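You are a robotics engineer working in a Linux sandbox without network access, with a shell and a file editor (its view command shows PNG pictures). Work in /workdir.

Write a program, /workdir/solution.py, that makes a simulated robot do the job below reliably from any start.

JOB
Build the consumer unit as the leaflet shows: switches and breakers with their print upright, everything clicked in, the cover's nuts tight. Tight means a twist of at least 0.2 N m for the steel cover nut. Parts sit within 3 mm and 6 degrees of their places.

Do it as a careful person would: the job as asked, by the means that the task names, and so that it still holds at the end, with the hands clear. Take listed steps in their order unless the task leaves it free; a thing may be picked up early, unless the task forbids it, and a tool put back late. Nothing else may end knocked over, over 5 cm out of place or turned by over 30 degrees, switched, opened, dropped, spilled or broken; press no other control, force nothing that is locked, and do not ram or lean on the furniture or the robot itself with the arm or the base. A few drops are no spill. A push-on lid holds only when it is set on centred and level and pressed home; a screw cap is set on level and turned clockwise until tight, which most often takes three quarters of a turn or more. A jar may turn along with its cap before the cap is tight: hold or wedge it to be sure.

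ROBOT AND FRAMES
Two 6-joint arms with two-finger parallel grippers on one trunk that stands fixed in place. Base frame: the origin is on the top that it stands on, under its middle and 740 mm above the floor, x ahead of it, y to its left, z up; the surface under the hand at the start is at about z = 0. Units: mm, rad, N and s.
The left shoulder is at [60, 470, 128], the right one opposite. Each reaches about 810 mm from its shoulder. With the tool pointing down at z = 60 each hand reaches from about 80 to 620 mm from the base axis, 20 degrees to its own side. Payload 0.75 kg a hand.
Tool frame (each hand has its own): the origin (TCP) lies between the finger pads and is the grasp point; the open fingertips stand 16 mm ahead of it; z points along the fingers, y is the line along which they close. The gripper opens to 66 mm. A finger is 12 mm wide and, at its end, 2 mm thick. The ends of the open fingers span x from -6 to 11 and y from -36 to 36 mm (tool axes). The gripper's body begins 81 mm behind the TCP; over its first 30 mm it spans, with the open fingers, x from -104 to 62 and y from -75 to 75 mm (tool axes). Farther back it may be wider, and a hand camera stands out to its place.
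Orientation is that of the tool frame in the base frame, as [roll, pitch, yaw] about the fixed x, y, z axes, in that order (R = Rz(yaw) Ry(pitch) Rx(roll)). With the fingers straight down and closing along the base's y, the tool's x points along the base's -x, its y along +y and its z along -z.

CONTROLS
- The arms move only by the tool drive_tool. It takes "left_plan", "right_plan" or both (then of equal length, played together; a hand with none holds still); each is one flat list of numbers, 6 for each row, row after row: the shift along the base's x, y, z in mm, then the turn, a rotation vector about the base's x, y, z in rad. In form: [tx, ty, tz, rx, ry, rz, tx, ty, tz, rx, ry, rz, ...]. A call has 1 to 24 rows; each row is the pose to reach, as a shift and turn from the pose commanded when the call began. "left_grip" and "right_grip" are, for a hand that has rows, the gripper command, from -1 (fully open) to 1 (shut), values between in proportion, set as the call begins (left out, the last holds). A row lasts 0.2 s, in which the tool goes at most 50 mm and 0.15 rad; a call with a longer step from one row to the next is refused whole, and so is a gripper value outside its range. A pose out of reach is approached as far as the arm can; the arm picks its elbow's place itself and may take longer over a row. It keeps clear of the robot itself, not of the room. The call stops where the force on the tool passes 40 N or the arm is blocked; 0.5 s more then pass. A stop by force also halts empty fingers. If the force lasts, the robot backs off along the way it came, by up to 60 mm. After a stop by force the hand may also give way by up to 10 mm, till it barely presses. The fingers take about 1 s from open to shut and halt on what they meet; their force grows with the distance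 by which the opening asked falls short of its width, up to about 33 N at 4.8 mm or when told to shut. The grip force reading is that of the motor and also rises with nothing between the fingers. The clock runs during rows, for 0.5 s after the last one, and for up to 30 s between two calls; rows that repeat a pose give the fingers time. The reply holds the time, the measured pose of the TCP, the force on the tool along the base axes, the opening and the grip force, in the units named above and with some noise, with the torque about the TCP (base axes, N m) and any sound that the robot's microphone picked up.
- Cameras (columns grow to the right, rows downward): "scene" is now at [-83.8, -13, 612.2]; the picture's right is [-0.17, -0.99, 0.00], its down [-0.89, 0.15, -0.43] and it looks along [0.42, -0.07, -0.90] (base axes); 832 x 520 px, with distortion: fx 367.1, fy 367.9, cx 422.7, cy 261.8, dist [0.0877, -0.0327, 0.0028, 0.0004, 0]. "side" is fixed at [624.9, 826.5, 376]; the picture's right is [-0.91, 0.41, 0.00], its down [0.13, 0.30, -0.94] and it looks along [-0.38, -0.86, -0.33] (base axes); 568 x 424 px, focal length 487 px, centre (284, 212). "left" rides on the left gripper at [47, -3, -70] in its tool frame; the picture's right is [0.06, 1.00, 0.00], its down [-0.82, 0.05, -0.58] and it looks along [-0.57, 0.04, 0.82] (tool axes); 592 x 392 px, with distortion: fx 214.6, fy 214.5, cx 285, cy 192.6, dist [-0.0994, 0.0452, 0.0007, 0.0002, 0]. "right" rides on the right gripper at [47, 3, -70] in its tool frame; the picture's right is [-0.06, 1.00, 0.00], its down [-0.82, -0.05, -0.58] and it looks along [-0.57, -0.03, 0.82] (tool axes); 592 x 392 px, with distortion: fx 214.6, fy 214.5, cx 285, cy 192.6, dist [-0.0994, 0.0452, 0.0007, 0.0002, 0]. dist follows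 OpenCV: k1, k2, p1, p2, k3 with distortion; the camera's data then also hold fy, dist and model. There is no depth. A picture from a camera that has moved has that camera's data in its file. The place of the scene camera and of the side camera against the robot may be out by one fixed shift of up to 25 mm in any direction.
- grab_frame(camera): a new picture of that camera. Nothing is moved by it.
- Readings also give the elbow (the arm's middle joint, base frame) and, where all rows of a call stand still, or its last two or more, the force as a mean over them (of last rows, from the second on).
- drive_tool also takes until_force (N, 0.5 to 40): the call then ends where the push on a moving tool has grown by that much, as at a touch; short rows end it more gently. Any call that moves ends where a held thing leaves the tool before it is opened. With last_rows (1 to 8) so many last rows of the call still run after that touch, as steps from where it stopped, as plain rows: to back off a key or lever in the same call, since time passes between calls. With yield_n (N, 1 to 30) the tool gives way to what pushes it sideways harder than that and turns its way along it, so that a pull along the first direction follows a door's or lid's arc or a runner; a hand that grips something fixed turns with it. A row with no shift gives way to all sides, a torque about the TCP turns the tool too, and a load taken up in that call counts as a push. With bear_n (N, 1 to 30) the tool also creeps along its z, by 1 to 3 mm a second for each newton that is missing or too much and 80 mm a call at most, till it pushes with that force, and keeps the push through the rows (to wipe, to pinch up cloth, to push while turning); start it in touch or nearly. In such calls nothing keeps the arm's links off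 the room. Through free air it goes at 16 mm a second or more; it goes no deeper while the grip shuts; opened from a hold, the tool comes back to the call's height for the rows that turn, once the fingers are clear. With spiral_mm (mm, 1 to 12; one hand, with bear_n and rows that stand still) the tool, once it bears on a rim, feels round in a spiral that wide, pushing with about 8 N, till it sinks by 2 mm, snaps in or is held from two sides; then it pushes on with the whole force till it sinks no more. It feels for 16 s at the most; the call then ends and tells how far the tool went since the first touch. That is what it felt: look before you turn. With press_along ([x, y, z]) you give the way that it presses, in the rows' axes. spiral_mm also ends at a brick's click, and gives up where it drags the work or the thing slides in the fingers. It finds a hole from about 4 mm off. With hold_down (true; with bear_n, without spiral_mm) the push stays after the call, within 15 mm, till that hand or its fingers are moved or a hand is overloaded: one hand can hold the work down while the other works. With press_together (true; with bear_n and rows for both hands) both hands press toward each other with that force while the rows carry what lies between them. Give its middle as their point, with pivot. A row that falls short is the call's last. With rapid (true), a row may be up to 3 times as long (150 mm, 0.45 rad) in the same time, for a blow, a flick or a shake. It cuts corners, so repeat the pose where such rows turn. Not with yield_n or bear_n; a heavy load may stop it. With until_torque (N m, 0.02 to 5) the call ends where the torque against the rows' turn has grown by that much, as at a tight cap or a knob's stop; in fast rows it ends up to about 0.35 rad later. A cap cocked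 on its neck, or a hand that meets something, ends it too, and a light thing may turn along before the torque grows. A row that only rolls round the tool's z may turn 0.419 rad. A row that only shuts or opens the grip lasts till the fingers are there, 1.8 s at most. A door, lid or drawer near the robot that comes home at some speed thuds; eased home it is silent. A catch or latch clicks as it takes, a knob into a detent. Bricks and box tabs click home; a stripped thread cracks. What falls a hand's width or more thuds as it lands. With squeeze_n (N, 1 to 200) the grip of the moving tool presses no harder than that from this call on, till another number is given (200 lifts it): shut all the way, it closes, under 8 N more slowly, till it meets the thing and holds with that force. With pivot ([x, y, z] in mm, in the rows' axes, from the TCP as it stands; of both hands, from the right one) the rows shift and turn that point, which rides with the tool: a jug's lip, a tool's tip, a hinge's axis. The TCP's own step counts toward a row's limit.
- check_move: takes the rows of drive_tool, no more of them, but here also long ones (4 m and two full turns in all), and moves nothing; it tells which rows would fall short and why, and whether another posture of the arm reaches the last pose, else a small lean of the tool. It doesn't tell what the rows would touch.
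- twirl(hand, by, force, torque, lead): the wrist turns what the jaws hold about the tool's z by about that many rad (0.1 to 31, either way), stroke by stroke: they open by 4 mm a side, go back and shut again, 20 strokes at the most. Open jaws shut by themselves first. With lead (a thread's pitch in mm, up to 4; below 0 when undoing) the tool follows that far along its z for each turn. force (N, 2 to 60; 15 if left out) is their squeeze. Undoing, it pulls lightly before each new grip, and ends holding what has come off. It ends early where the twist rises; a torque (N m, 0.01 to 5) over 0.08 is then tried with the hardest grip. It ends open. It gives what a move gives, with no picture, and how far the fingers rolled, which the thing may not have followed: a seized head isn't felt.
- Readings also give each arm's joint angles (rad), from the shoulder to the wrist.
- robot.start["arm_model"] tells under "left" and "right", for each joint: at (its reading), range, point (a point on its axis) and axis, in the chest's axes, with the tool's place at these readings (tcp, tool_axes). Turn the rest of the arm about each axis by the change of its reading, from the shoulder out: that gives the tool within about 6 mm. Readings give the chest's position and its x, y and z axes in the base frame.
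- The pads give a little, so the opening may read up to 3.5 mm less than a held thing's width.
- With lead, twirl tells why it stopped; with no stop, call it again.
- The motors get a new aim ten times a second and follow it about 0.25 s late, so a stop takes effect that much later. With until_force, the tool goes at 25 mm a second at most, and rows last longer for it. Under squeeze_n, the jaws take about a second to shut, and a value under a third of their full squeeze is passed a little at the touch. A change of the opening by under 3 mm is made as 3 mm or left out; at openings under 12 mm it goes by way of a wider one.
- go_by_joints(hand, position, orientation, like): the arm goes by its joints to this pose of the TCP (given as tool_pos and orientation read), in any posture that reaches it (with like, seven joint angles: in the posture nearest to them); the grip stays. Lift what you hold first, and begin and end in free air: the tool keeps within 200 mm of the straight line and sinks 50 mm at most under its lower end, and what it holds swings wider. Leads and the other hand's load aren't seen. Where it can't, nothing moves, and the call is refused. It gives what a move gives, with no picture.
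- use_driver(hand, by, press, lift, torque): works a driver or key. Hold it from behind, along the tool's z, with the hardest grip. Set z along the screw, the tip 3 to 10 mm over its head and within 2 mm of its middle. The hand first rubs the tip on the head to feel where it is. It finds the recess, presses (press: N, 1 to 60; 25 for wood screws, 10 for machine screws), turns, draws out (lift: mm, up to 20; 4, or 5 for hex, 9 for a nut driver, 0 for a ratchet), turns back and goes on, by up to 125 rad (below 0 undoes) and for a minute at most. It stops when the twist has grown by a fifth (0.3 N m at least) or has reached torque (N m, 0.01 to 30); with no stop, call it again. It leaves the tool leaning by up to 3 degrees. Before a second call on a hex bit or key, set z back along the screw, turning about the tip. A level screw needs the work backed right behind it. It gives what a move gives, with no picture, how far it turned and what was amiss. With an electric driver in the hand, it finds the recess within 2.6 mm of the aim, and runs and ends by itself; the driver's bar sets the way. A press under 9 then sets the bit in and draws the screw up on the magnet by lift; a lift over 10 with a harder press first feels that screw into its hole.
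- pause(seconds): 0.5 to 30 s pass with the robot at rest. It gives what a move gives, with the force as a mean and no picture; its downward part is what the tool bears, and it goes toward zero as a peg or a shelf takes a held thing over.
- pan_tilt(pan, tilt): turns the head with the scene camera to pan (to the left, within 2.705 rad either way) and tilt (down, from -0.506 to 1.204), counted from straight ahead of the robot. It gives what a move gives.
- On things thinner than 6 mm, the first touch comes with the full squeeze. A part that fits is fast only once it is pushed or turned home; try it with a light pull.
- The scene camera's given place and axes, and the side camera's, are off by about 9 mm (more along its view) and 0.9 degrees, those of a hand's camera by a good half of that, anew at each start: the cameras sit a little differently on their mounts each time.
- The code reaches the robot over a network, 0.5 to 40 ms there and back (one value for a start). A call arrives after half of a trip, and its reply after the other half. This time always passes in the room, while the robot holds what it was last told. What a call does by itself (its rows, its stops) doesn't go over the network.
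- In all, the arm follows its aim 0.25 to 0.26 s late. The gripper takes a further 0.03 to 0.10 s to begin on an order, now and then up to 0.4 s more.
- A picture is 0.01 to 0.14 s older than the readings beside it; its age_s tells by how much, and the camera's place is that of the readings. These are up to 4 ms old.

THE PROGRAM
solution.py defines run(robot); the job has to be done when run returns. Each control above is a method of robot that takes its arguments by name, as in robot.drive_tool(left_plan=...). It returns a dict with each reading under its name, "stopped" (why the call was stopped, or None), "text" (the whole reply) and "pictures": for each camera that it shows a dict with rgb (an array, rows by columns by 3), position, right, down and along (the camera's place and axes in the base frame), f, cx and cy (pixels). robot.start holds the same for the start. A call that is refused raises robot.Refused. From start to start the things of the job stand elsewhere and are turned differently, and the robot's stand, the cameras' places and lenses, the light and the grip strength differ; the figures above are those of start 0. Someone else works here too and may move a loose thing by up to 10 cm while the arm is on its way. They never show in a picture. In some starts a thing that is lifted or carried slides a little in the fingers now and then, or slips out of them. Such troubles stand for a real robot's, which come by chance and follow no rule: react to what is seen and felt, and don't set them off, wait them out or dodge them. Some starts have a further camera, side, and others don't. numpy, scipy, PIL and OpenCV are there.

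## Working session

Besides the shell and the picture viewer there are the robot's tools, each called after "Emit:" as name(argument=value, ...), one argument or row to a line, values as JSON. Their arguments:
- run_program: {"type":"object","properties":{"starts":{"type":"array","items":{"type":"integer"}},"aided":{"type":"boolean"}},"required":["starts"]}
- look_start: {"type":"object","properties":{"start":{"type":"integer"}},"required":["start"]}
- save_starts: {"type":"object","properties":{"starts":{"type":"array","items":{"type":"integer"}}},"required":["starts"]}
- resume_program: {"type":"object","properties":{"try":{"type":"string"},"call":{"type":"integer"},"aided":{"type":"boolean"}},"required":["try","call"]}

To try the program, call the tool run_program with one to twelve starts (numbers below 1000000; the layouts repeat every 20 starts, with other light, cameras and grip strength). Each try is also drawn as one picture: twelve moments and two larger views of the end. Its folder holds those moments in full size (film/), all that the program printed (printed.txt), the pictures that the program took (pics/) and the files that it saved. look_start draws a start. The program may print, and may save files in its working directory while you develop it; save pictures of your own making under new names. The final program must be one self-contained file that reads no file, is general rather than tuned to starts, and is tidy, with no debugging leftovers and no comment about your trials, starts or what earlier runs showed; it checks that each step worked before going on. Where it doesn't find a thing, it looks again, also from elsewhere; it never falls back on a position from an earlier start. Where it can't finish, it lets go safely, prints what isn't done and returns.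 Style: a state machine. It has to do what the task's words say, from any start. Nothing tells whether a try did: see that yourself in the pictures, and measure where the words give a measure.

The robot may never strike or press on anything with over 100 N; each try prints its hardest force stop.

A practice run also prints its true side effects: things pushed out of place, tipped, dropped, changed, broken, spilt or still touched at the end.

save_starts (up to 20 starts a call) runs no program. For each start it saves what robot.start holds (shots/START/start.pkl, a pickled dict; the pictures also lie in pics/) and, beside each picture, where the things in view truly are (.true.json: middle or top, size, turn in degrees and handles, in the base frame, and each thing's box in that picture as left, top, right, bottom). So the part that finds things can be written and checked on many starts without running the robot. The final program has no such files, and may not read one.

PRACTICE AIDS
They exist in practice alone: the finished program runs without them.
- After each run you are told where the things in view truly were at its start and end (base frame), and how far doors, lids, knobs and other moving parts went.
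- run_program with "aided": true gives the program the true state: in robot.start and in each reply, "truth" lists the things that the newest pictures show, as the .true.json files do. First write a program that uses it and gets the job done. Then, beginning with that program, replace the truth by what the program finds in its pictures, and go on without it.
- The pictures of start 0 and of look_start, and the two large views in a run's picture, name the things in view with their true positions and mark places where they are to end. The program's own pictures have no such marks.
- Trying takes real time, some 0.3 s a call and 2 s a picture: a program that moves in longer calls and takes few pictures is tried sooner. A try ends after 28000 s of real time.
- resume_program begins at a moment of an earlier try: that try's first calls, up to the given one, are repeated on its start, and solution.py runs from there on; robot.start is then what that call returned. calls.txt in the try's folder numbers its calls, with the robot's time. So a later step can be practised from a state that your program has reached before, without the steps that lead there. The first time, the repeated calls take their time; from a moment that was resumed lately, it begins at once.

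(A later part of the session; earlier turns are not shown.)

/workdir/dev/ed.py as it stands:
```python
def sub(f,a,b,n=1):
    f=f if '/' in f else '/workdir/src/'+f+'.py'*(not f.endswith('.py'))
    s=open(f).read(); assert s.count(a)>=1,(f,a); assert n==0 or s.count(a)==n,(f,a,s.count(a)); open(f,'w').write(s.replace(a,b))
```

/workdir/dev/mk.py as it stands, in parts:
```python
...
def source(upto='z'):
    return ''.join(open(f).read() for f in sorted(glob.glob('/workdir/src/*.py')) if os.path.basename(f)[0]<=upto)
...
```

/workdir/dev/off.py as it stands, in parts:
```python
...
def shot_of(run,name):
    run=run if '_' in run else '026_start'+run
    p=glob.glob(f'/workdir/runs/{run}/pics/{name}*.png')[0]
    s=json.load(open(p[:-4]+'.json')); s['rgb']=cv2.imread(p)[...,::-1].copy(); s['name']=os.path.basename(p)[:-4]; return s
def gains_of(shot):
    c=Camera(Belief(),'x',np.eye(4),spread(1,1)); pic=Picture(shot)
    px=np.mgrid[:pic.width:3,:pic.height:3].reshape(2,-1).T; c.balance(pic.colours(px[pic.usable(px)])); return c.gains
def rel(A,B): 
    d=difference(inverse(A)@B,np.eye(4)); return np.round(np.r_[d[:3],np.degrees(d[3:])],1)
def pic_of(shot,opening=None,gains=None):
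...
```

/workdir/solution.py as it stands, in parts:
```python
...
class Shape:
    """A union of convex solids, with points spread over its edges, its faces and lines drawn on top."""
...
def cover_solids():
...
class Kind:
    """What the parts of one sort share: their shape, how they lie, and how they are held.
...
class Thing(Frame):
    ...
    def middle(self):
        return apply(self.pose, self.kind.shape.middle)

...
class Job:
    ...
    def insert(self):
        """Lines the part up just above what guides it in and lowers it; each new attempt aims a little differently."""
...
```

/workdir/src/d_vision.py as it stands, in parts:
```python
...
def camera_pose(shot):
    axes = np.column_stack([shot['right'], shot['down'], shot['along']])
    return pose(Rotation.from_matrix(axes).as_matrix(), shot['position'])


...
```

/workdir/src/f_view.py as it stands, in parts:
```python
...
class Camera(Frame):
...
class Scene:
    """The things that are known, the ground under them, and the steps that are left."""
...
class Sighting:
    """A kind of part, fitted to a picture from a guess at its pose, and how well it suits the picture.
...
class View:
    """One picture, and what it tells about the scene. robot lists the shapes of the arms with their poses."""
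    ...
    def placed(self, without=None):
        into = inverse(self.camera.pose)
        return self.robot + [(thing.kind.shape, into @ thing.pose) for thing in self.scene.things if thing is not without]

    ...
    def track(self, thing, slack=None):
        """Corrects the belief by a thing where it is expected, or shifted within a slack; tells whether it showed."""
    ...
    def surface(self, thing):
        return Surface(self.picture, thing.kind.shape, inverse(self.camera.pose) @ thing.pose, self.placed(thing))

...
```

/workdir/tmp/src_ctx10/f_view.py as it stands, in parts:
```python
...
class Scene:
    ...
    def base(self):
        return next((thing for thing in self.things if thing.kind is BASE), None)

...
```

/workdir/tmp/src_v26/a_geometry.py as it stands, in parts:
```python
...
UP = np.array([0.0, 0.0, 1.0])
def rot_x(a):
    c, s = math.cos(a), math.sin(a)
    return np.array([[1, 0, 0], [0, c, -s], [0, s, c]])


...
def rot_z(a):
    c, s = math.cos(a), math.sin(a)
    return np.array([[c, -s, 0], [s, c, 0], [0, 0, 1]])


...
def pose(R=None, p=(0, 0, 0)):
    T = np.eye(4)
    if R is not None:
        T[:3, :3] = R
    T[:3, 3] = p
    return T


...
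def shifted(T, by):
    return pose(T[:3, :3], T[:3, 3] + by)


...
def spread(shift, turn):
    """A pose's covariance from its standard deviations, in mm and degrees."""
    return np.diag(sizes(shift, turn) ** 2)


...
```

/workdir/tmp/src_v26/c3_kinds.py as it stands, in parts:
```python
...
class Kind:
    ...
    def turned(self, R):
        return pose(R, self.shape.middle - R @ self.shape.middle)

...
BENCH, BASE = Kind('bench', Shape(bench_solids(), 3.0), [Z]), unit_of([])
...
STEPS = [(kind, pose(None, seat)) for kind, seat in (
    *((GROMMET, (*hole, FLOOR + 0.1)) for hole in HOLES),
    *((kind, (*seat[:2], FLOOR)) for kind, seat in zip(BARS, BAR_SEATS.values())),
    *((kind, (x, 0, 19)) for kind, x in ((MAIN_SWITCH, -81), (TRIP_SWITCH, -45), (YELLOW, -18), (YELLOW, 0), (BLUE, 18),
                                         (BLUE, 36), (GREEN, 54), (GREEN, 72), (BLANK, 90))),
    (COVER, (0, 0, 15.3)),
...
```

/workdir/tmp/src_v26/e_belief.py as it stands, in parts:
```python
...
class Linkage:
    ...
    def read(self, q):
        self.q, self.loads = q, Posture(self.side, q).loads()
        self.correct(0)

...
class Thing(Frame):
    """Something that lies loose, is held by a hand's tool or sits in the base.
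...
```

```bash
cd /workdir; export OMP_NUM_THREADS=1 OPENBLAS_NUM_THREADS=1; cat > tmp/rs.py <<'EOF'
exec(open('/workdir/dev/off.py').read())
import time
def scene_for(base_T):
    sc=Scene(); sc.base=Thing(sc.belief,BASE,base_T,spread(5,2)); 
    sc.bench=Thing(sc.belief,BENCH,pose(None,(5000,0,9)),spread(1,1)); return sc
ims=[]
for run,name,mid,yaw in [('204',n,None,None) for n in ('298','342','385')]:
    shot=shot_of(run,name)
    L=[l for l in open('/workdir/tmp/truth.txt').read().split('--- start ')[1+int(run)%20].splitlines() if 'unit base' in l][0]
    import re as _re; v=[float(x) for x in _re.findall(r'-?\d+\.?\d*',L)]
    T=pose(rot_z(radians(v[6])),(v[0],v[1],9))
    sc=scene_for(T); cam=Camera(sc.belief,'x',camera_pose(shot),spread(8,3)); cam.gains=gains_of(shot)
    view=View(sc,cam,shot,[]); pic,tool=pic_of(shot,66); view.picture=pic
    print(shot['name'],'base',view.track(sc.base,spread(10,4)),view.track(sc.base))
    for kind,seat in STEPS[2:6]+STEPS[7:8]:
        seat=sc.base.pose@seat; out=[]
        for roll in (0,45,-45,90,-90):
            s=Sighting(view,kind,shifted(seat@kind.turned(rot_x(radians(roll))),3*UP),spread(5,10),view.placed(),tries=3)
            out.append('%d:%s m%.2f c%.2f'%(roll,'G' if s.good else '-',s.fit.match,s.surface.match)+(str(rel(seat,s.pose)) if s.good else ''))
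        print('  ',kind.name,*out)
EOF
python3 tmp/rs.py
```

```text
298_left base True True
   busbar 0:G m0.70 c0.83[ -2.2  -3.4   2.8 -17.8   0.6   0.5] 45:G m0.95 c0.89[-0.2  4.5  2.7 53.4  0.2  0.4] -45:- m0.69 c0.87 90:G m0.89 c0.88[-0.   5.2  3.8 66.7 -0.4  0.4] -90:G m0.96 c0.88[   1.4   -4.4    4.9 -124.7   -0.    -2.5]
   earth bar 0:- m0.67 c0.71 45:- m0.58 c0.49 -45:- m0.65 c0.53 90:- m0.51 c0.26 -90:- m0.76 c0.52
   neutral bar 0:- m0.66 c0.72 45:- m0.57 c0.65 -45:G m0.76 c0.61[  2.6 -11.4  11.  -45.4  -6.7 -12.6] 90:- m0.43 c0.54 -90:G m0.80 c0.61[  3.1 -11.1  15.  -89.5   0.3  -1.1]
   main switch 0:- m0.36 c0.78 45:- m0.40 c0.50 -45:- m0.50 c0.83 90:- m0.41 c0.69 -90:- m0.53 c0.95
   yellow breaker 0:- m0.50 c0.71 45:- m0.43 c0.48 -45:- m0.50 c0.87 90:- m0.55 c0.89 -90:- m0.62 c0.93
342_left base True True
   busbar 0:G m0.73 c0.84[ -0.8  -2.8   1.8 -16.9   2.2   1.2] 45:G m0.96 c0.90[-0.2  4.5  2.8 51.2  0.7  0.3] -45:G m0.71 c0.87[  0.3  -2.8  -2.5 -27.7  -1.7  -0.6] 90:G m0.91 c0.88[ 0.   5.3  3.8 64.6  0.7  0.1] -90:G m0.93 c0.88[   0.    -6.7    8.1 -106.8   -0.2    0.8]
   earth bar 0:- m0.69 c0.73 45:- m0.60 c0.72 -45:- m0.70 c0.58 90:- m0.65 c0.61 -90:G m0.78 c0.55[  2.6  -8.9  11.9 -89.    1.3  13.2]
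   neutral bar 0:- m0.69 c0.73 45:- m0.52 c0.72 -45:G m0.83 c0.64[  3.2 -10.7   9.3 -47.3  -2.7  -7.5] 90:- m0.52 c0.52 -90:G m0.79 c0.62[ -1.5 -10.7  14.  -88.5  -0.2  -2.5]
   main switch 0:- m0.42 c0.76 45:- m0.43 c0.59 -45:- m0.50 c0.85 90:- m0.43 c0.71 -90:- m0.52 c0.95
   yellow breaker 0:- m0.54 c0.81 45:- m0.49 c0.46 -45:- m0.48 c0.87 90:- m0.59 c0.87 -90:G m0.76 c0.98[ -5.9 -39.5  53.4 -73.3  -4.1  -4.4]
385_left base True True
   busbar 0:- m0.70 c0.85 45:G m0.97 c0.89[ 0.1  4.7  2.3 54.1  0.2  0.3] -45:- m0.69 c0.86 90:G m0.95 c0.89[ 0.1  4.9  2.3 56.1  0.4  0.2] -90:G m1.00 c0.88[   0.7   -4.5    5.5 -125.8   -1.1   -4.2]
   earth bar 0:- m0.64 c0.68 45:- m0.54 c0.65 -45:- m0.70 c0.53 90:- m0.51 c0.50 -90:G m0.80 c0.52[ -2.9  -9.5  12.8 -90.4   1.9  15.3]
   neutral bar 0:- m0.62 c0.70 45:- m0.48 c0.54 -45:G m0.71 c0.59[ -0.1  -9.4   8.  -44.3  -9.  -16.3] 90:- m0.45 c0.47 -90:G m0.79 c0.59[  3.4 -11.1  14.9 -89.7   0.7   3.9]
   main switch 0:- m0.41 c0.74 45:- m0.29 c0.69 -45:- m0.51 c0.84 90:- m0.42 c0.61 -90:- m0.48 c0.95
   yellow breaker 0:- m0.51 c0.88 45:- m0.49 c0.46 -45:- m0.50 c0.93 90:- m0.64 c0.90 -90:- m0.53 c0.94
```

```bash
cd /workdir; export OMP_NUM_THREADS=1 OPENBLAS_NUM_THREADS=1; (RECOVER=1 timeout 400 python3 dev/mock.py 16 3 > tmp/m_a.txt 2>&1 &); POP=1 FLIP=1 timeout 400 python3 dev/mock.py 7 12 > tmp/m_b.txt 2>&1; sleep 8; cat tmp/m_a.txt tmp/m_b.txt | cut -c1-520; python3 -c "import sys; sys.path.insert(0,'dev'); import mk; open('solution.py','w').write(mk.source())"; python3 -m pyflakes solution.py 2>&1 | head; python3 -c "import solution" && wc solution.py; awk 'length>130' solution.py | wc -l; rm -rf tmp/src_v27; cp -r src tmp/src_v27; diff tmp/solution_v26.py solution.py | grep -c '^[<>]'
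```

```text
16 t1156 calls 545 pics 261 cpu 33  | grom pL15 SL0  | grom pL0 dL0 pR0 SR0  | busb pR1 SR0  | eart pR0 SR0  | neut pR17 hR51 SL15  | main  | main  | main pL0 dL0 pL45 dL45 pL0 SL0  | trip  | trip  | trip pL12 dL0 pL30 dL60 pR15 SR15  | yell pL0 dL0 pR15 SR15  | yell pL0 dL0 pR15 SR15  | blue pL0 dL1 pR15 SR15  | blue pL0 dL0 pR15 SR15  | gree pL0 dL0 pR15 SR16  | gree pL0 dL0 pR15 SR15  | blan pR0 SR0  | cove pR0 SR0  | nut pL13 SL0  | nut pR6 SR0 
3 t1182 calls 542 pics 256 cpu 33  | grom pL1 SL0  | grom pL0 dL0 pR0 SR0  | busb pR2 SR0  | eart pL16 hL43 SR0  | neut pL13 hL42 SR15  | main pL33 dL45 pR15 SR15  | trip pL46 dL45 pR15 SR15  | yell pL0 dL0 pR15 SR15  | yell pL0 dL0 pR15 SR15  | blue pL1 dL0 pR0 SR0  | blue pL0 dL0 pR0 SR0  | gree pL0 dL0 pR0 SR0  | gree pL0 dL0 pR0 SR0  | blan pR45 dR45 pR0 SR0  | cove pR0 SR0  | nut pL0 SL0  | nut pR0 SR0 
7 t1206 calls 559 pics 272 cpu 57  | grom pL2 SL1  | grom pR10 SR10  | busb pR0 SR0  | eart pL1 hL54 SR15  | neut pL1 dL0 pR30 hR36 SL0  | main pL46 dL44 pL0 SL0  | trip pL0 SL0  | yell pL15 SL15  | yell pL15 SL15  | blue pL15 SL15  | blue pL0 dL0 pR15 SR15  | gree pL0 dL0 pR15 SR15  | gree pL0 dL0 pR15 SR15  | blan  | blan  | blan pR0 dR0 pR30 dR59 pR0 SR0  | cove pR15 SR16  | nut pR40 dR50 pL50 dL39 pL0 SL0 pL0 pL0  | nut pR40 dR50 pR40 dR49 pR0 SR0 
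12 t755 calls 339 pics 178 cpu 21  | grom pL10 SL10  | grom pR0 SR0  | busb pL8 SL0  | eart pL0 hL42 SR15  | neut pR38 hR50 SL0  | main <Setback at 270 s: no way was found to move the main switch> <SKIP main switch>  | trip pL44 dL45 pL0 SL0  | yell pL0 SL0  | yell pL0 SL0  | blue pL16 SL15  | blue pL16 SL15  | gree pL15 SL15  | gree pL1 dL0 pR15 SR15  | blan pL45 dL44 pR15 SR15  | cove pR30 SR30 <SKIP nut> <SKIP nut> 
python3.13: No module named pyflakes
  2773  17108 142847 solution.py
2
144
```

```bash
cd /workdir; export OMP_NUM_THREADS=1 OPENBLAS_NUM_THREADS=1; RECOVER=1 timeout 400 python3 dev/mock.py 12 | cut -c1-900; grep -A17 -e "--- start 12" tmp/truth.txt | grep -E "main|base"; cmp solution.py <(python3 -c "import sys; sys.path.insert(0,'dev'); import mk; sys.stdout.write(mk.source())") && echo built; awk 'length>130' solution.py
```

```text
12 t833 calls 372 pics 199 cpu 27  | grom pL10 SL10  | grom pR0 SR0  | busb pL8 SL0  | eart pL0 hL42 SR15  | neut pR38 hR50 SL0  | main <Setback at 270 s: no way was found to move the main switch>  | main  | gree pL14 dL15 dL15  | main pL30 dL59 pL0 SL0  | trip pL44 dL44 pL0 SL0  | yell pL0 SL0  | yell pL0 SL0  | blue pL16 SL15  | blue pL16 SL15  | gree pL15 SL15  | gree pR15 SR15  | blan pL45 dL44 pR15 SR15  | cove pR30 SR30 <SKIP nut> <SKIP nut> 
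   consumer unit base [417.0, 63.0, 52.0] [280.0, 160.0, 85.0] -91.0 0 [9.0, 94.0] 
   red main switch [479.0, 356.0, 27.0] [35.0, 82.0, 74.0] -125.0 90 [9.0, 44.0] 
built
COVER = Kind('cover', Shape(cover_solids(), 1.5), [Z], halves=[Z], grips=grips((0, -52, 56), Y, Z, range(-45, 46, 15), 12, True, 4),
            self.part = min(latched, key=lambda part: 25 * self.reopened[part] + norm(rig.popped_at - part.middle[:2], axis=1).min())
```

```bash
cd /workdir; python3 - <<'EOF'
import sys; sys.path.insert(0,'/workdir/dev')
from ed import sub
sub('c3_kinds',"""COVER = Kind('cover', Shape(cover_solids(), 1.5), [Z], halves=[Z], grips=grips((0, -52, 56), Y, Z, range(-45, 46, 15), 12, True, 4),
""","""COVER = Kind('cover', Shape(cover_solids(), 1.5), [Z], halves=[Z],
             grips=grips((0, -52, 56), Y, Z, range(-45, 46, 15), 12, True, 4),
""")
sub('j_job',"""            self.part = min(latched, key=lambda part: 25 * self.reopened[part] + norm(rig.popped_at - part.middle[:2], axis=1).min())
""","""            self.part = min(latched, key=lambda part: 25 * self.reopened[part]
                            + norm(rig.popped_at - part.middle[:2], axis=1).min())
""")
import mk; open('solution.py','w').write(mk.source())
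EOF
python3 -c "import solution" && rm -rf tmp/src_v27 && cp -r src tmp/src_v27 && cp solution.py tmp/solution_v27.py
```

```text
(no output)
```

Emit:
run_program(
  starts=[212,213,214,215,216,217,218,219,220,222,224,231],
)

```text
start 212: the program ran to its end; ended at 1423 s after 1003 calls; force stops 3, the hardest at 40 N; side effects: none; picture: runs/028_start212/film.png
truly, at the start (base frame, mm): consumer unit base middle [417.0, 63.0, 52.0], turned -91.0 degrees; orange busbar middle [200.0, -28.0, 15.0], turned 178.0 degrees; white front cover middle [335.0, -340.0, 42.0], turned 165.0 degrees; cable grommet middle [294.0, 17.0, 20.0], turned -95.0 degrees; cable grommet middle [580.0, 324.0, 20.0], turned 99.0 degrees; blue neutral bar middle [200.0, 42.0, 13.0], turned -21.0 degrees; green earth bar middle [473.0, 253.0, 15.0], turned 130.0 degrees; red main switch middle [479.0, 356.0, 27.0], turned -125.0 degrees; black trip switch middle [233.0, 240.0, 27.0], turned -177.0 degrees; yellow breaker middle [372.0, 354.0, 46.0], turned -91.0 degrees; yellow breaker middle [370.0, 254.0, 46.0], turned -91.0 degrees; blue breaker middle [373.0, 454.0, 46.0], turned -91.0 degrees; blue breaker middle [371.0, 304.0, 46.0], turned -91.0 degrees; green breaker middle [373.0, 404.0, 46.0], turned -91.0 degrees; green breaker middle [496.0, 307.0, 46.0], turned -91.0 degrees; grey blanking module middle [198.0, 108.0, 15.0], turned 179.0 degrees
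truly, at the end (base frame, mm): consumer unit base middle [417.0, 63.0, 52.0], turned -91.0 degrees; orange busbar middle [375.0, 47.0, 20.0], turned -91.0 degrees; white front cover middle [417.0, 62.0, 59.0], turned 89.0 degrees; cable grommet middle [363.0, -44.0, 25.0], turned -128.0 degrees; cable grommet middle [366.0, 172.0, 25.0], turned 61.0 degrees; blue neutral bar middle [474.0, 117.0, 26.0], turned -91.0 degrees; green earth bar middle [472.0, 8.0, 26.0], turned -90.0 degrees; red main switch middle [418.0, 144.0, 65.0], turned -90.0 degrees; black trip switch middle [418.0, 108.0, 65.0], turned -90.0 degrees; yellow breaker middle [417.0, 81.0, 65.0], turned -91.0 degrees; yellow breaker middle [417.0, 63.0, 65.0], turned -91.0 degrees; blue breaker middle [417.0, 45.0, 65.0], turned -91.0 degrees; blue breaker middle [416.0, 27.0, 65.0], turned -91.0 degrees; green breaker middle [416.0, 9.0, 65.0], turned -91.0 degrees; green breaker middle [416.0, -9.0, 65.0], turned -91.0 degrees; grey blanking module middle [415.0, -27.0, 61.0], turned 89.0 degrees
Setback at 301 s: no way was found to move the main switch
Setback at 658 s: the blue breaker is not home
Setback at 859 s: the blanking module does not come down
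Setback at 1026 s: the left arm stopped: stopped in row 6 (left hand): the held thing left the tool; the commanded pose is now the measured one
Setback at 1216 s: the nut is not where it was

start 213: the program ran to its end; ended at 1637 s after 1074 calls; force stops 1, the hardest at 40 N; side effects: none; picture: runs/028_start213/film.png
truly, at the start (base frame, mm): consumer unit base middle [412.0, -82.0, 52.0], turned -89.0 degrees; orange busbar middle [316.0, -316.0, 16.0], turned -11.0 degrees; white front cover middle [351.0, -463.0, 43.0], turned -10.0 degrees; cable grommet middle [195.0, 11.0, 14.0], turned 112.0 degrees; cable grommet middle [498.0, 104.0, 20.0], turned -150.0 degrees; blue neutral bar middle [204.0, -47.0, 15.0], turned -28.0 degrees; green earth bar middle [289.0, 86.0, 15.0], turned -89.0 degrees; red main switch middle [524.0, 367.0, 24.0], turned 91.0 degrees; black trip switch middle [543.0, 253.0, 27.0], turned 107.0 degrees; yellow breaker middle [356.0, 207.0, 46.0], turned -89.0 degrees; yellow breaker middle [358.0, 107.0, 46.0], turned -89.0 degrees; blue breaker middle [353.0, 307.0, 46.0], turned -89.0 degrees; blue breaker middle [357.0, 157.0, 46.0], turned -89.0 degrees; green breaker middle [355.0, 257.0, 46.0], turned -89.0 degrees; green breaker middle [482.0, 165.0, 46.0], turned -89.0 degrees; grey blanking module middle [430.0, -262.0, 18.0], turned 130.0 degrees
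truly, at the end (base frame, mm): consumer unit base middle [411.0, -82.0, 52.0], turned -89.0 degrees; orange busbar middle [370.0, -99.0, 20.0], turned 91.0 degrees; white front cover middle [412.0, -83.0, 59.0], turned -89.0 degrees; cable grommet middle [362.0, -191.0, 25.0], turned 108.0 degrees; blue neutral bar middle [466.0, -26.0, 26.0], turned 91.0 degrees; green earth bar middle [469.0, -136.0, 26.0], turned -89.0 degrees; red main switch middle [410.0, -1.0, 65.0], turned -88.0 degrees; black trip switch middle [411.0, -37.0, 65.0], turned -88.0 degrees; yellow breaker middle [411.0, -64.0, 65.0], turned -89.0 degrees; yellow breaker middle [411.0, -82.0, 65.0], turned -88.0 degrees; blue breaker middle [412.0, -100.0, 65.0], turned -89.0 degrees; blue breaker middle [412.0, -118.0, 65.0], turned -89.0 degrees; green breaker middle [413.0, -136.0, 65.0], turned -89.0 degrees; green breaker middle [413.0, -154.0, 65.0], turned -89.0 degrees; grey blanking module middle [413.0, -172.0, 61.0], turned -89.0 degrees; steel cover nut middle [414.0, -204.0, 84.0], turned 157.0 degrees
Setback at 1444 s: the nut is not on its stud
Setback at 1591 s: the nut is not on its stud

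start 214: the program ran to its end; ended at 1724 s after 1157 calls; force stops 1, the hardest at 44 N; side effects: none; picture: runs/028_start214/film.png
truly, at the start (base frame, mm): consumer unit base middle [403.0, -15.0, 52.0], turned -90.0 degrees; orange busbar middle [191.0, -122.0, 15.0], turned 118.0 degrees; white front cover middle [457.0, -388.0, 43.0], turned -84.0 degrees; cable grommet middle [201.0, 334.0, 20.0], turned -78.0 degrees; cable grommet middle [408.0, 444.0, 11.0], turned -95.0 degrees; blue neutral bar middle [190.0, 32.0, 12.0], turned -110.0 degrees; green earth bar middle [214.0, 152.0, 15.0], turned -51.0 degrees; red main switch middle [512.0, 317.0, 27.0], turned -41.0 degrees; black trip switch middle [504.0, 411.0, 27.0], turned 88.0 degrees; yellow breaker middle [354.0, 275.0, 46.0], turned -90.0 degrees; yellow breaker middle [354.0, 175.0, 46.0], turned -90.0 degrees; blue breaker middle [354.0, 375.0, 46.0], turned -90.0 degrees; blue breaker middle [354.0, 225.0, 46.0], turned -90.0 degrees; green breaker middle [354.0, 325.0, 46.0], turned -90.0 degrees; green breaker middle [479.0, 230.0, 46.0], turned -90.0 degrees; grey blanking module middle [218.0, -208.0, 18.0], turned -125.0 degrees
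truly, at the end (base frame, mm): consumer unit base middle [402.0, -15.0, 52.0], turned -90.0 degrees; orange busbar middle [361.0, -31.0, 20.0], turned 90.0 degrees; white front cover middle [401.0, -17.0, 59.0], turned -90.0 degrees; cable grommet middle [351.0, 93.0, 25.0], turned -20.0 degrees; cable grommet middle [350.0, -123.0, 25.0], turned 152.0 degrees; blue neutral bar middle [459.0, 39.0, 26.0], turned 89.0 degrees; green earth bar middle [458.0, -71.0, 26.0], turned -90.0 degrees; red main switch middle [403.0, 66.0, 65.0], turned -90.0 degrees; black trip switch middle [403.0, 30.0, 65.0], turned -90.0 degrees; yellow breaker middle [402.0, 3.0, 65.0], turned -90.0 degrees; yellow breaker middle [402.0, -15.0, 65.0], turned -90.0 degrees; blue breaker middle [402.0, -33.0, 65.0], turned -90.0 degrees; blue breaker middle [402.0, -51.0, 65.0], turned -90.0 degrees; green breaker middle [402.0, -69.0, 65.0], turned -90.0 degrees; green breaker middle [402.0, -87.0, 65.0], turned -90.0 degrees; grey blanking module middle [402.0, -105.0, 61.0], turned 90.0 degrees
Setback at 35 s: the grommet is not where it was
Setback at 53 s: the grommet is not where it was
Setback at 164 s: the grommet is not where it was
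Setback at 616 s: the left arm stopped: stopped in row 5 (left hand): the held thing left the tool; the commanded pose is now the measured one
Setback at 1061 s: the left arm stopped: stopped in row 7 (left hand): the held thing left the tool; the commanded pose is now the measured one

start 215: the program ran to its end; ended at 1706 s after 1106 calls; force stops 0; side effects: none; picture: runs/028_start215/film.png
truly, at the start (base frame, mm): consumer unit base middle [406.0, -87.0, 52.0], turned -88.0 degrees; orange busbar middle [301.0, -61.0, 16.0], turned 87.0 degrees; white front cover middle [413.0, -494.0, 43.0], turned -167.0 degrees; cable grommet middle [156.0, -98.0, 11.0], turned 19.0 degrees; cable grommet middle [242.0, 299.0, 20.0], turned -85.0 degrees; blue neutral bar middle [216.0, -12.0, 15.0], turned -16.0 degrees; green earth bar middle [199.0, 159.0, 15.0], turned -32.0 degrees; red main switch middle [512.0, 283.0, 27.0], turned -50.0 degrees; black trip switch middle [204.0, 83.0, 27.0], turned 160.0 degrees; yellow breaker middle [344.0, 200.0, 46.0], turned -88.0 degrees; yellow breaker middle [348.0, 100.0, 46.0], turned -88.0 degrees; blue breaker middle [340.0, 300.0, 46.0], turned -88.0 degrees; blue breaker middle [346.0, 150.0, 46.0], turned -88.0 degrees; green breaker middle [342.0, 250.0, 46.0], turned -88.0 degrees; green breaker middle [471.0, 160.0, 46.0], turned -88.0 degrees; grey blanking module middle [193.0, -242.0, 16.0], turned -178.0 degrees
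truly, at the end (base frame, mm): consumer unit base middle [405.0, -87.0, 52.0], turned -88.0 degrees; orange busbar middle [364.0, -105.0, 20.0], turned 92.0 degrees; white front cover middle [404.0, -88.0, 59.0], turned 92.0 degrees; cable grommet middle [357.0, -197.0, 25.0], turned 138.0 degrees; cable grommet middle [349.0, 19.0, 25.0], turned -154.0 degrees; blue neutral bar middle [459.0, -30.0, 26.0], turned 92.0 degrees; green earth bar middle [463.0, -140.0, 26.0], turned -87.0 degrees; red main switch middle [402.0, -6.0, 65.0], turned -87.0 degrees; black trip switch middle [403.0, -42.0, 65.0], turned -87.0 degrees; yellow breaker middle [404.0, -69.0, 65.0], turned -88.0 degrees; yellow breaker middle [405.0, -87.0, 65.0], turned -88.0 degrees; blue breaker middle [406.0, -105.0, 65.0], turned -88.0 degrees; blue breaker middle [406.0, -123.0, 65.0], turned -88.0 degrees; green breaker middle [407.0, -141.0, 65.0], turned -88.0 degrees; green breaker middle [408.0, -159.0, 65.0], turned -88.0 degrees; grey blanking module middle [409.0, -177.0, 61.0], turned -88.0 degrees

start 216: the program ran to its end; ended at 1554 s after 1030 calls; force stops 0; side effects: none; picture: runs/028_start216/film.png
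truly, at the start (base frame, mm): consumer unit base middle [396.0, -42.0, 52.0], turned -91.0 degrees; orange busbar middle [225.0, -154.0, 16.0], turned -179.0 degrees; white front cover middle [315.0, -352.0, 43.0], turned 173.0 degrees; cable grommet middle [273.0, 374.0, 20.0], turned 34.0 degrees; cable grommet middle [235.0, 215.0, 20.0], turned -134.0 degrees; blue neutral bar middle [205.0, 76.0, 15.0], turned -101.0 degrees; green earth bar middle [257.0, -10.0, 22.0], turned -91.0 degrees; red main switch middle [568.0, 342.0, 27.0], turned 4.0 degrees; black trip switch middle [186.0, 300.0, 25.0], turned 179.0 degrees; yellow breaker middle [350.0, 249.0, 46.0], turned -91.0 degrees; yellow breaker middle [349.0, 149.0, 46.0], turned -91.0 degrees; blue breaker middle [351.0, 349.0, 46.0], turned -91.0 degrees; blue breaker middle [349.0, 199.0, 46.0], turned -91.0 degrees; green breaker middle [351.0, 299.0, 46.0], turned -91.0 degrees; green breaker middle [474.0, 202.0, 46.0], turned -91.0 degrees; grey blanking module middle [394.0, -227.0, 42.0], turned -91.0 degrees
truly, at the end (base frame, mm): consumer unit base middle [396.0, -42.0, 52.0], turned -91.0 degrees; orange busbar middle [354.0, -57.0, 20.0], turned 89.0 degrees; white front cover middle [395.0, -43.0, 59.0], turned 90.0 degrees; cable grommet middle [345.0, 67.0, 25.0], turned 44.0 degrees; cable grommet middle [342.0, -149.0, 25.0], turned -43.0 degrees; blue neutral bar middle [452.0, 12.0, 26.0], turned 89.0 degrees; green earth bar middle [451.0, -98.0, 26.0], turned -91.0 degrees; red main switch middle [397.0, 39.0, 65.0], turned -91.0 degrees; black trip switch middle [396.0, 3.0, 65.0], turned -91.0 degrees; yellow breaker middle [396.0, -24.0, 65.0], turned -91.0 degrees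; yellow breaker middle [396.0, -42.0, 65.0], turned -91.0 degrees; blue breaker middle [395.0, -60.0, 65.0], turned -91.0 degrees; blue breaker middle [395.0, -78.0, 65.0], turned -91.0 degrees; green breaker middle [395.0, -96.0, 65.0], turned -91.0 degrees; green breaker middle [394.0, -114.0, 65.0], turned -91.0 degrees; grey blanking module middle [394.0, -132.0, 61.0], turned -91.0 degrees
Setback at 1522 s: the fingers have slipped off the nut

start 217: the program ran to its end; ended at 387 s after 225 calls; force stops 0; side effects: none; picture: runs/028_start217/film.png
truly, at the start (base frame, mm): consumer unit base middle [422.0, 9.0, 52.0], turned -90.0 degrees; orange busbar middle [282.0, -81.0, 16.0], turned -90.0 degrees; white front cover middle [317.0, -345.0, 43.0], turned 163.0 degrees; cable grommet middle [539.0, 398.0, 20.0], turned 117.0 degrees; cable grommet middle [450.0, 402.0, 20.0], turned 61.0 degrees; blue neutral bar middle [226.0, 124.0, 15.0], turned 81.0 degrees; green earth bar middle [208.0, -169.0, 13.0], turned -61.0 degrees; red main switch middle [214.0, 324.0, 27.0], turned -180.0 degrees; black trip switch middle [503.0, 333.0, 27.0], turned -100.0 degrees; yellow breaker middle [371.0, 299.0, 46.0], turned -90.0 degrees; yellow breaker middle [371.0, 199.0, 46.0], turned -90.0 degrees; blue breaker middle [370.0, 399.0, 46.0], turned -90.0 degrees; blue breaker middle [371.0, 249.0, 46.0], turned -90.0 degrees; green breaker middle [370.0, 349.0, 46.0], turned -90.0 degrees; green breaker middle [496.0, 254.0, 46.0], turned -90.0 degrees; grey blanking module middle [502.0, -196.0, 18.0], turned 167.0 degrees
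truly, at the end (base frame, mm): consumer unit base middle [422.0, 9.0, 52.0], turned -90.0 degrees; orange busbar middle [282.0, -81.0, 16.0], turned -90.0 degrees; white front cover middle [317.0, -345.0, 43.0], turned 163.0 degrees; cable grommet middle [372.0, 114.0, 46.0], turned 92.0 degrees; cable grommet middle [369.0, 117.0, 25.0], turned 74.0 degrees; blue neutral bar middle [227.0, 124.0, 15.0], turned 81.0 degrees; green earth bar middle [208.0, -169.0, 12.0], turned -61.0 degrees; red main switch middle [214.0, 323.0, 27.0], turned -180.0 degrees; black trip switch middle [504.0, 333.0, 27.0], turned -100.0 degrees; yellow breaker middle [371.0, 299.0, 46.0], turned -90.0 degrees; yellow breaker middle [371.0, 199.0, 46.0], turned -90.0 degrees; blue breaker middle [370.0, 399.0, 46.0], turned -90.0 degrees; blue breaker middle [371.0, 249.0, 46.0], turned -90.0 degrees; green breaker middle [370.0, 349.0, 46.0], turned -90.0 degrees; green breaker middle [496.0, 254.0, 46.0], turned -90.0 degrees; grey blanking module middle [503.0, -197.0, 18.0], turned 168.0 degrees
Setback at 57 s: the left arm stopped: stopped in row 11 (left hand): the held thing left the tool; the commanded pose is now the measured one
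Not done: grommet, busbar, earth bar, neutral bar, main switch, trip switch, yellow breaker, yellow breaker, blue breaker, blue breaker, green breaker, green breaker, blanking module, cover, nut, nut

start 218: the program ran to its end; ended at 1553 s after 1014 calls; force stops 0; side effects: none; picture: runs/028_start218/film.png
truly, at the start (base frame, mm): consumer unit base middle [408.0, -60.0, 52.0], turned -92.0 degrees; orange busbar middle [261.0, -167.0, 16.0], turned -96.0 degrees; white front cover middle [374.0, -384.0, 43.0], turned -2.0 degrees; cable grommet middle [197.0, 58.0, 13.0], turned -99.0 degrees; cable grommet middle [477.0, 114.0, 20.0], turned 98.0 degrees; blue neutral bar middle [253.0, -5.0, 15.0], turned -155.0 degrees; green earth bar middle [212.0, -151.0, 15.0], turned 77.0 degrees; red main switch middle [542.0, 347.0, 27.0], turned 50.0 degrees; black trip switch middle [495.0, 241.0, 46.0], turned -92.0 degrees; yellow breaker middle [370.0, 232.0, 46.0], turned -92.0 degrees; yellow breaker middle [366.0, 132.0, 46.0], turned -92.0 degrees; blue breaker middle [374.0, 332.0, 46.0], turned -92.0 degrees; blue breaker middle [368.0, 182.0, 46.0], turned -92.0 degrees; green breaker middle [372.0, 282.0, 46.0], turned -92.0 degrees; green breaker middle [493.0, 182.0, 46.0], turned -92.0 degrees; grey blanking module middle [400.0, -245.0, 42.0], turned -92.0 degrees
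truly, at the end (base frame, mm): consumer unit base middle [407.0, -60.0, 52.0], turned -92.0 degrees; orange busbar middle [365.0, -75.0, 20.0], turned -92.0 degrees; white front cover middle [406.0, -60.0, 59.0], turned 87.0 degrees; cable grommet middle [350.0, -166.0, 25.0], turned 34.0 degrees; cable grommet middle [360.0, 50.0, 25.0], turned 132.0 degrees; blue neutral bar middle [465.0, -8.0, 26.0], turned -92.0 degrees; green earth bar middle [461.0, -118.0, 26.0], turned 88.0 degrees; red main switch middle [410.0, 21.0, 65.0], turned -92.0 degrees; black trip switch middle [409.0, -15.0, 65.0], turned -92.0 degrees; yellow breaker middle [408.0, -42.0, 65.0], turned -92.0 degrees; yellow breaker middle [407.0, -60.0, 65.0], turned -92.0 degrees; blue breaker middle [406.0, -78.0, 65.0], turned -92.0 degrees; blue breaker middle [405.0, -96.0, 65.0], turned -93.0 degrees; green breaker middle [405.0, -114.0, 65.0], turned -93.0 degrees; green breaker middle [404.0, -132.0, 65.0], turned -93.0 degrees; grey blanking module middle [403.0, -150.0, 61.0], turned -93.0 degrees

start 219: the program ran to its end; ended at 1805 s after 1200 calls; force stops 0; side effects: none; picture: runs/028_start219/film.png
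truly, at the start (base frame, mm): consumer unit base middle [416.0, -66.0, 52.0], turned -90.0 degrees; orange busbar middle [243.0, 133.0, 16.0], turned -97.0 degrees; white front cover middle [431.0, -414.0, 43.0], turned 179.0 degrees; cable grommet middle [302.0, 39.0, 20.0], turned 84.0 degrees; cable grommet middle [566.0, 338.0, 20.0], turned 59.0 degrees; blue neutral bar middle [218.0, -90.0, 15.0], turned 108.0 degrees; green earth bar middle [232.0, 12.0, 15.0], turned -113.0 degrees; red main switch middle [285.0, 364.0, 27.0], turned 87.0 degrees; black trip switch middle [199.0, 243.0, 25.0], turned 180.0 degrees; yellow breaker middle [367.0, 224.0, 46.0], turned -90.0 degrees; yellow breaker middle [366.0, 124.0, 46.0], turned -90.0 degrees; blue breaker middle [367.0, 324.0, 46.0], turned -90.0 degrees; blue breaker middle [367.0, 174.0, 46.0], turned -90.0 degrees; green breaker middle [367.0, 274.0, 46.0], turned -90.0 degrees; green breaker middle [492.0, 179.0, 46.0], turned -90.0 degrees; grey blanking module middle [377.0, -272.0, 18.0], turned -123.0 degrees
truly, at the end (base frame, mm): consumer unit base middle [415.0, -66.0, 52.0], turned -90.0 degrees; orange busbar middle [374.0, -81.0, 20.0], turned -90.0 degrees; white front cover middle [416.0, -66.0, 59.0], turned -90.0 degrees; cable grommet middle [363.0, -174.0, 25.0], turned 62.0 degrees; cable grommet middle [364.0, 42.0, 25.0], turned 29.0 degrees; blue neutral bar middle [471.0, -11.0, 26.0], turned 90.0 degrees; green earth bar middle [471.0, -121.0, 26.0], turned 90.0 degrees; red main switch middle [416.0, 15.0, 65.0], turned -89.0 degrees; black trip switch middle [415.0, -21.0, 65.0], turned -90.0 degrees; yellow breaker middle [415.0, -48.0, 65.0], turned -90.0 degrees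; yellow breaker middle [415.0, -66.0, 65.0], turned -90.0 degrees; blue breaker middle [415.0, -84.0, 65.0], turned -90.0 degrees; blue breaker middle [415.0, -102.0, 65.0], turned -90.0 degrees; green breaker middle [415.0, -138.0, 65.0], turned -91.0 degrees; green breaker middle [415.0, -120.0, 65.0], turned -90.0 degrees; grey blanking module middle [415.0, -156.0, 61.0], turned -90.0 degrees
Setback at 258 s: the fingers shut to 14.9 mm on the neutral bar
Setback at 723 s: the blue breaker does not come down
Setback at 957 s: the right arm stopped: stopped in row 6 (right hand): the held thing left the tool; the commanded pose is now the measured one
Setback at 1239 s: the right arm stopped: stopped in row 10 (right hand): the held thing left the tool; the commanded pose is now the measured one
Setback at 1311 s: the right arm stopped: stopped in row 8 (right hand): the held thing left the tool; the commanded pose is now the measured one
Setback at 1366 s: the left arm stopped: stopped in row 6 (left hand): the held thing left the tool; the commanded pose is now the measured one

start 220: the program ran to its end; ended at 1531 s after 1027 calls; force stops 2, the hardest at 41 N; side effects: none; picture: runs/028_start220/film.png
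truly, at the start (base frame, mm): consumer unit base middle [367.0, -35.0, 52.0], turned -89.0 degrees; orange busbar middle [154.0, -149.0, 13.0], turned -99.0 degrees; white front cover middle [353.0, -360.0, 43.0], turned 1.0 degrees; cable grommet middle [493.0, 415.0, 14.0], turned -176.0 degrees; cable grommet middle [436.0, 289.0, 20.0], turned 113.0 degrees; blue neutral bar middle [175.0, 149.0, 15.0], turned -49.0 degrees; green earth bar middle [174.0, 14.0, 15.0], turned 79.0 degrees; red main switch middle [435.0, 341.0, 46.0], turned -89.0 degrees; black trip switch middle [531.0, 280.0, 27.0], turned 68.0 degrees; yellow breaker middle [312.0, 254.0, 46.0], turned -89.0 degrees; yellow breaker middle [314.0, 154.0, 46.0], turned -89.0 degrees; blue breaker middle [310.0, 354.0, 46.0], turned -89.0 degrees; blue breaker middle [313.0, 204.0, 46.0], turned -89.0 degrees; green breaker middle [311.0, 304.0, 46.0], turned -89.0 degrees; green breaker middle [438.0, 211.0, 46.0], turned -89.0 degrees; grey blanking module middle [420.0, -227.0, 18.0], turned -128.0 degrees
truly, at the end (base frame, mm): consumer unit base middle [366.0, -35.0, 52.0], turned -89.0 degrees; orange busbar middle [325.0, -51.0, 20.0], turned -89.0 degrees; white front cover middle [366.0, -35.0, 59.0], turned 91.0 degrees; cable grommet middle [312.0, 73.0, 25.0], turned 40.0 degrees; cable grommet middle [315.0, -143.0, 25.0], turned 18.0 degrees; blue neutral bar middle [421.0, 21.0, 26.0], turned 91.0 degrees; green earth bar middle [423.0, -89.0, 26.0], turned -90.0 degrees; red main switch middle [365.0, 46.0, 65.0], turned -89.0 degrees; black trip switch middle [365.0, 10.0, 65.0], turned -89.0 degrees; yellow breaker middle [366.0, -17.0, 65.0], turned -89.0 degrees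; yellow breaker middle [366.0, -35.0, 65.0], turned -90.0 degrees; blue breaker middle [366.0, -53.0, 65.0], turned -89.0 degrees; blue breaker middle [366.0, -71.0, 65.0], turned -89.0 degrees; green breaker middle [367.0, -89.0, 65.0], turned -90.0 degrees; green breaker middle [367.0, -107.0, 65.0], turned -89.0 degrees; grey blanking module middle [367.0, -125.0, 61.0], turned 91.0 degrees
Setback at 1496 s: the fingers have slipped off the nut

start 222: the program ran to its end; ended at 1721 s after 1145 calls; force stops 0; side effects: none; picture: runs/028_start222/film.png
truly, at the start (base frame, mm): consumer unit base middle [409.0, -53.0, 52.0], turned -91.0 degrees; orange busbar middle [223.0, -138.0, 16.0], turned 169.0 degrees; white front cover middle [400.0, -464.0, 43.0], turned 108.0 degrees; cable grommet middle [290.0, 338.0, 20.0], turned 75.0 degrees; cable grommet middle [615.0, 391.0, 14.0], turned 179.0 degrees; blue neutral bar middle [197.0, 285.0, 12.0], turned -67.0 degrees; green earth bar middle [189.0, 100.0, 12.0], turned -34.0 degrees; red main switch middle [465.0, 380.0, 26.0], turned 89.0 degrees; black trip switch middle [566.0, 231.0, 27.0], turned 8.0 degrees; yellow breaker middle [364.0, 237.0, 46.0], turned -91.0 degrees; yellow breaker middle [363.0, 137.0, 46.0], turned -91.0 degrees; blue breaker middle [366.0, 337.0, 46.0], turned -91.0 degrees; blue breaker middle [363.0, 187.0, 46.0], turned -91.0 degrees; green breaker middle [365.0, 287.0, 46.0], turned -91.0 degrees; green breaker middle [489.0, 190.0, 46.0], turned -91.0 degrees; grey blanking module middle [406.0, -238.0, 42.0], turned -91.0 degrees
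truly, at the end (base frame, mm): consumer unit base middle [406.0, -54.0, 52.0], turned -92.0 degrees; orange busbar middle [363.0, -69.0, 20.0], turned 88.0 degrees; white front cover middle [406.0, -55.0, 59.0], turned -93.0 degrees; cable grommet middle [350.0, -160.0, 25.0], turned 17.0 degrees; cable grommet middle [358.0, 55.0, 25.0], turned 146.0 degrees; blue neutral bar middle [464.0, -1.0, 26.0], turned 88.0 degrees; green earth bar middle [460.0, -111.0, 26.0], turned -92.0 degrees; red main switch middle [409.0, 27.0, 65.0], turned -92.0 degrees; black trip switch middle [408.0, -9.0, 65.0], turned -92.0 degrees; yellow breaker middle [407.0, -36.0, 65.0], turned -92.0 degrees; yellow breaker middle [406.0, -54.0, 65.0], turned -92.0 degrees; blue breaker middle [406.0, -72.0, 65.0], turned -91.0 degrees; blue breaker middle [405.0, -90.0, 65.0], turned -92.0 degrees; green breaker middle [404.0, -108.0, 65.0], turned -92.0 degrees; green breaker middle [404.0, -126.0, 65.0], turned -92.0 degrees; grey blanking module middle [403.0, -144.0, 61.0], turned -92.0 degrees
Setback at 386 s: the left arm stopped: stopped in row 10 (left hand): the held thing left the tool; the commanded pose is now the measured one
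Setback at 883 s: the blue breaker does not come down
Setback at 919 s: the right arm stopped: stopped in row 6 (right hand): the held thing left the tool; the commanded pose is now the measured one
Setback at 946 s: the right arm stopped: stopped in row 10 (right hand): the held thing left the tool; the commanded pose is now the measured one
Setback at 1688 s: the fingers have slipped off the nut

start 224: the program ran to its end; ended at 586 s after 260 calls; force stops 1, the hardest at 40 N; side effects: none; picture: runs/028_start224/film.png
truly, at the start (base frame, mm): consumer unit base middle [363.0, 52.0, 52.0], turned -91.0 degrees; orange busbar middle [222.0, -36.0, 16.0], turned -91.0 degrees; white front cover middle [360.0, -348.0, 43.0], turned -104.0 degrees; cable grommet middle [190.0, 225.0, 20.0], turned 33.0 degrees; cable grommet middle [137.0, 165.0, 14.0], turned -83.0 degrees; blue neutral bar middle [151.0, -21.0, 14.0], turned 44.0 degrees; green earth bar middle [168.0, 63.0, 15.0], turned 175.0 degrees; red main switch middle [505.0, 491.0, 25.0], turned 89.0 degrees; black trip switch middle [422.0, 482.0, 27.0], turned 87.0 degrees; yellow breaker middle [317.0, 342.0, 46.0], turned -91.0 degrees; yellow breaker middle [316.0, 242.0, 46.0], turned -91.0 degrees; blue breaker middle [318.0, 442.0, 46.0], turned -91.0 degrees; blue breaker middle [316.0, 292.0, 46.0], turned -91.0 degrees; green breaker middle [318.0, 392.0, 46.0], turned -91.0 degrees; green breaker middle [441.0, 296.0, 46.0], turned -91.0 degrees; grey blanking module middle [393.0, -150.0, 18.0], turned -110.0 degrees
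truly, at the end (base frame, mm): consumer unit base middle [363.0, 52.0, 52.0], turned -91.0 degrees; orange busbar middle [222.0, -36.0, 16.0], turned -91.0 degrees; white front cover middle [360.0, -348.0, 43.0], turned -104.0 degrees; cable grommet middle [313.0, 160.0, 25.0], turned 60.0 degrees; cable grommet middle [137.0, 165.0, 14.0], turned -83.0 degrees; blue neutral bar middle [151.0, -21.0, 14.0], turned 44.0 degrees; green earth bar middle [168.0, 63.0, 15.0], turned 175.0 degrees; red main switch middle [505.0, 492.0, 25.0], turned 89.0 degrees; black trip switch middle [422.0, 482.0, 27.0], turned 87.0 degrees; yellow breaker middle [317.0, 342.0, 46.0], turned -91.0 degrees; yellow breaker middle [316.0, 242.0, 46.0], turned -91.0 degrees; blue breaker middle [318.0, 442.0, 46.0], turned -91.0 degrees; blue breaker middle [316.0, 292.0, 46.0], turned -91.0 degrees; green breaker middle [318.0, 392.0, 46.0], turned -91.0 degrees; green breaker middle [441.0, 296.0, 46.0], turned -91.0 degrees; grey blanking module middle [393.0, -150.0, 18.0], turned -110.0 degrees
Setback at 256 s: no way was found to move the grommet
Setback at 348 s: no way was found to move the grommet
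Setback at 414 s: the grommet is not home
Not done: grommet, busbar, earth bar, neutral bar, main switch, trip switch, yellow breaker, yellow breaker, blue breaker, blue breaker, green breaker, green breaker, blanking module, cover, nut, nut

start 231: the program ran to its end; ended at 1773 s after 1183 calls; force stops 2, the hardest at 42 N; side effects: none; picture: runs/028_start231/film.png
truly, at the start (base frame, mm): consumer unit base middle [404.0, -52.0, 52.0], turned 78.0 degrees; orange busbar middle [271.0, -156.0, 16.0], turned -90.0 degrees; white front cover middle [441.0, -403.0, 43.0], turned 0.0 degrees; cable grommet middle [250.0, 348.0, 20.0], turned 156.0 degrees; cable grommet middle [193.0, 278.0, 13.0], turned 54.0 degrees; blue neutral bar middle [192.0, 99.0, 6.0], turned -91.0 degrees; green earth bar middle [211.0, -26.0, 15.0], turned 120.0 degrees; red main switch middle [581.0, 216.0, 27.0], turned 175.0 degrees; black trip switch middle [506.0, 333.0, 27.0], turned 12.0 degrees; yellow breaker middle [360.0, 224.0, 46.0], turned -90.0 degrees; yellow breaker middle [361.0, 124.0, 46.0], turned -90.0 degrees; blue breaker middle [360.0, 324.0, 46.0], turned -90.0 degrees; blue breaker middle [360.0, 174.0, 46.0], turned -90.0 degrees; green breaker middle [360.0, 274.0, 46.0], turned -90.0 degrees; green breaker middle [485.0, 179.0, 46.0], turned -90.0 degrees; grey blanking module middle [357.0, -231.0, 18.0], turned 98.0 degrees
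truly, at the end (base frame, mm): consumer unit base middle [403.0, -51.0, 52.0], turned 78.0 degrees; orange busbar middle [448.0, -45.0, 20.0], turned 78.0 degrees; white front cover middle [403.0, -52.0, 59.0], turned 78.0 degrees; cable grommet middle [477.0, 43.0, 25.0], turned -2.0 degrees; cable grommet middle [431.0, -168.0, 25.0], turned -20.0 degrees; blue neutral bar middle [337.0, -93.0, 26.0], turned -102.0 degrees; green earth bar middle [360.0, 14.0, 26.0], turned -103.0 degrees; red main switch middle [386.0, -131.0, 65.0], turned 78.0 degrees; black trip switch middle [394.0, -95.0, 65.0], turned 78.0 degrees; yellow breaker middle [403.0, -51.0, 65.0], turned 77.0 degrees; yellow breaker middle [399.0, -69.0, 65.0], turned 77.0 degrees; blue breaker middle [411.0, -16.0, 65.0], turned 78.0 degrees; blue breaker middle [407.0, -34.0, 65.0], turned 78.0 degrees; green breaker middle [418.0, 19.0, 65.0], turned 78.0 degrees; green breaker middle [415.0, 1.0, 65.0], turned 78.0 degrees; grey blanking module middle [422.0, 37.0, 61.0], turned -102.0 degrees
Setback at 646 s: the yellow breaker is not home
Setback at 730 s: the right arm stopped: stopped in row 6 (right hand): the held thing left the tool; the commanded pose is now the measured one
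Setback at 818 s: the yellow breaker is not home
Setback at 1165 s: the right arm stopped: stopped in row 9 (right hand): the held thing left the tool; the commanded pose is now the measured one
```

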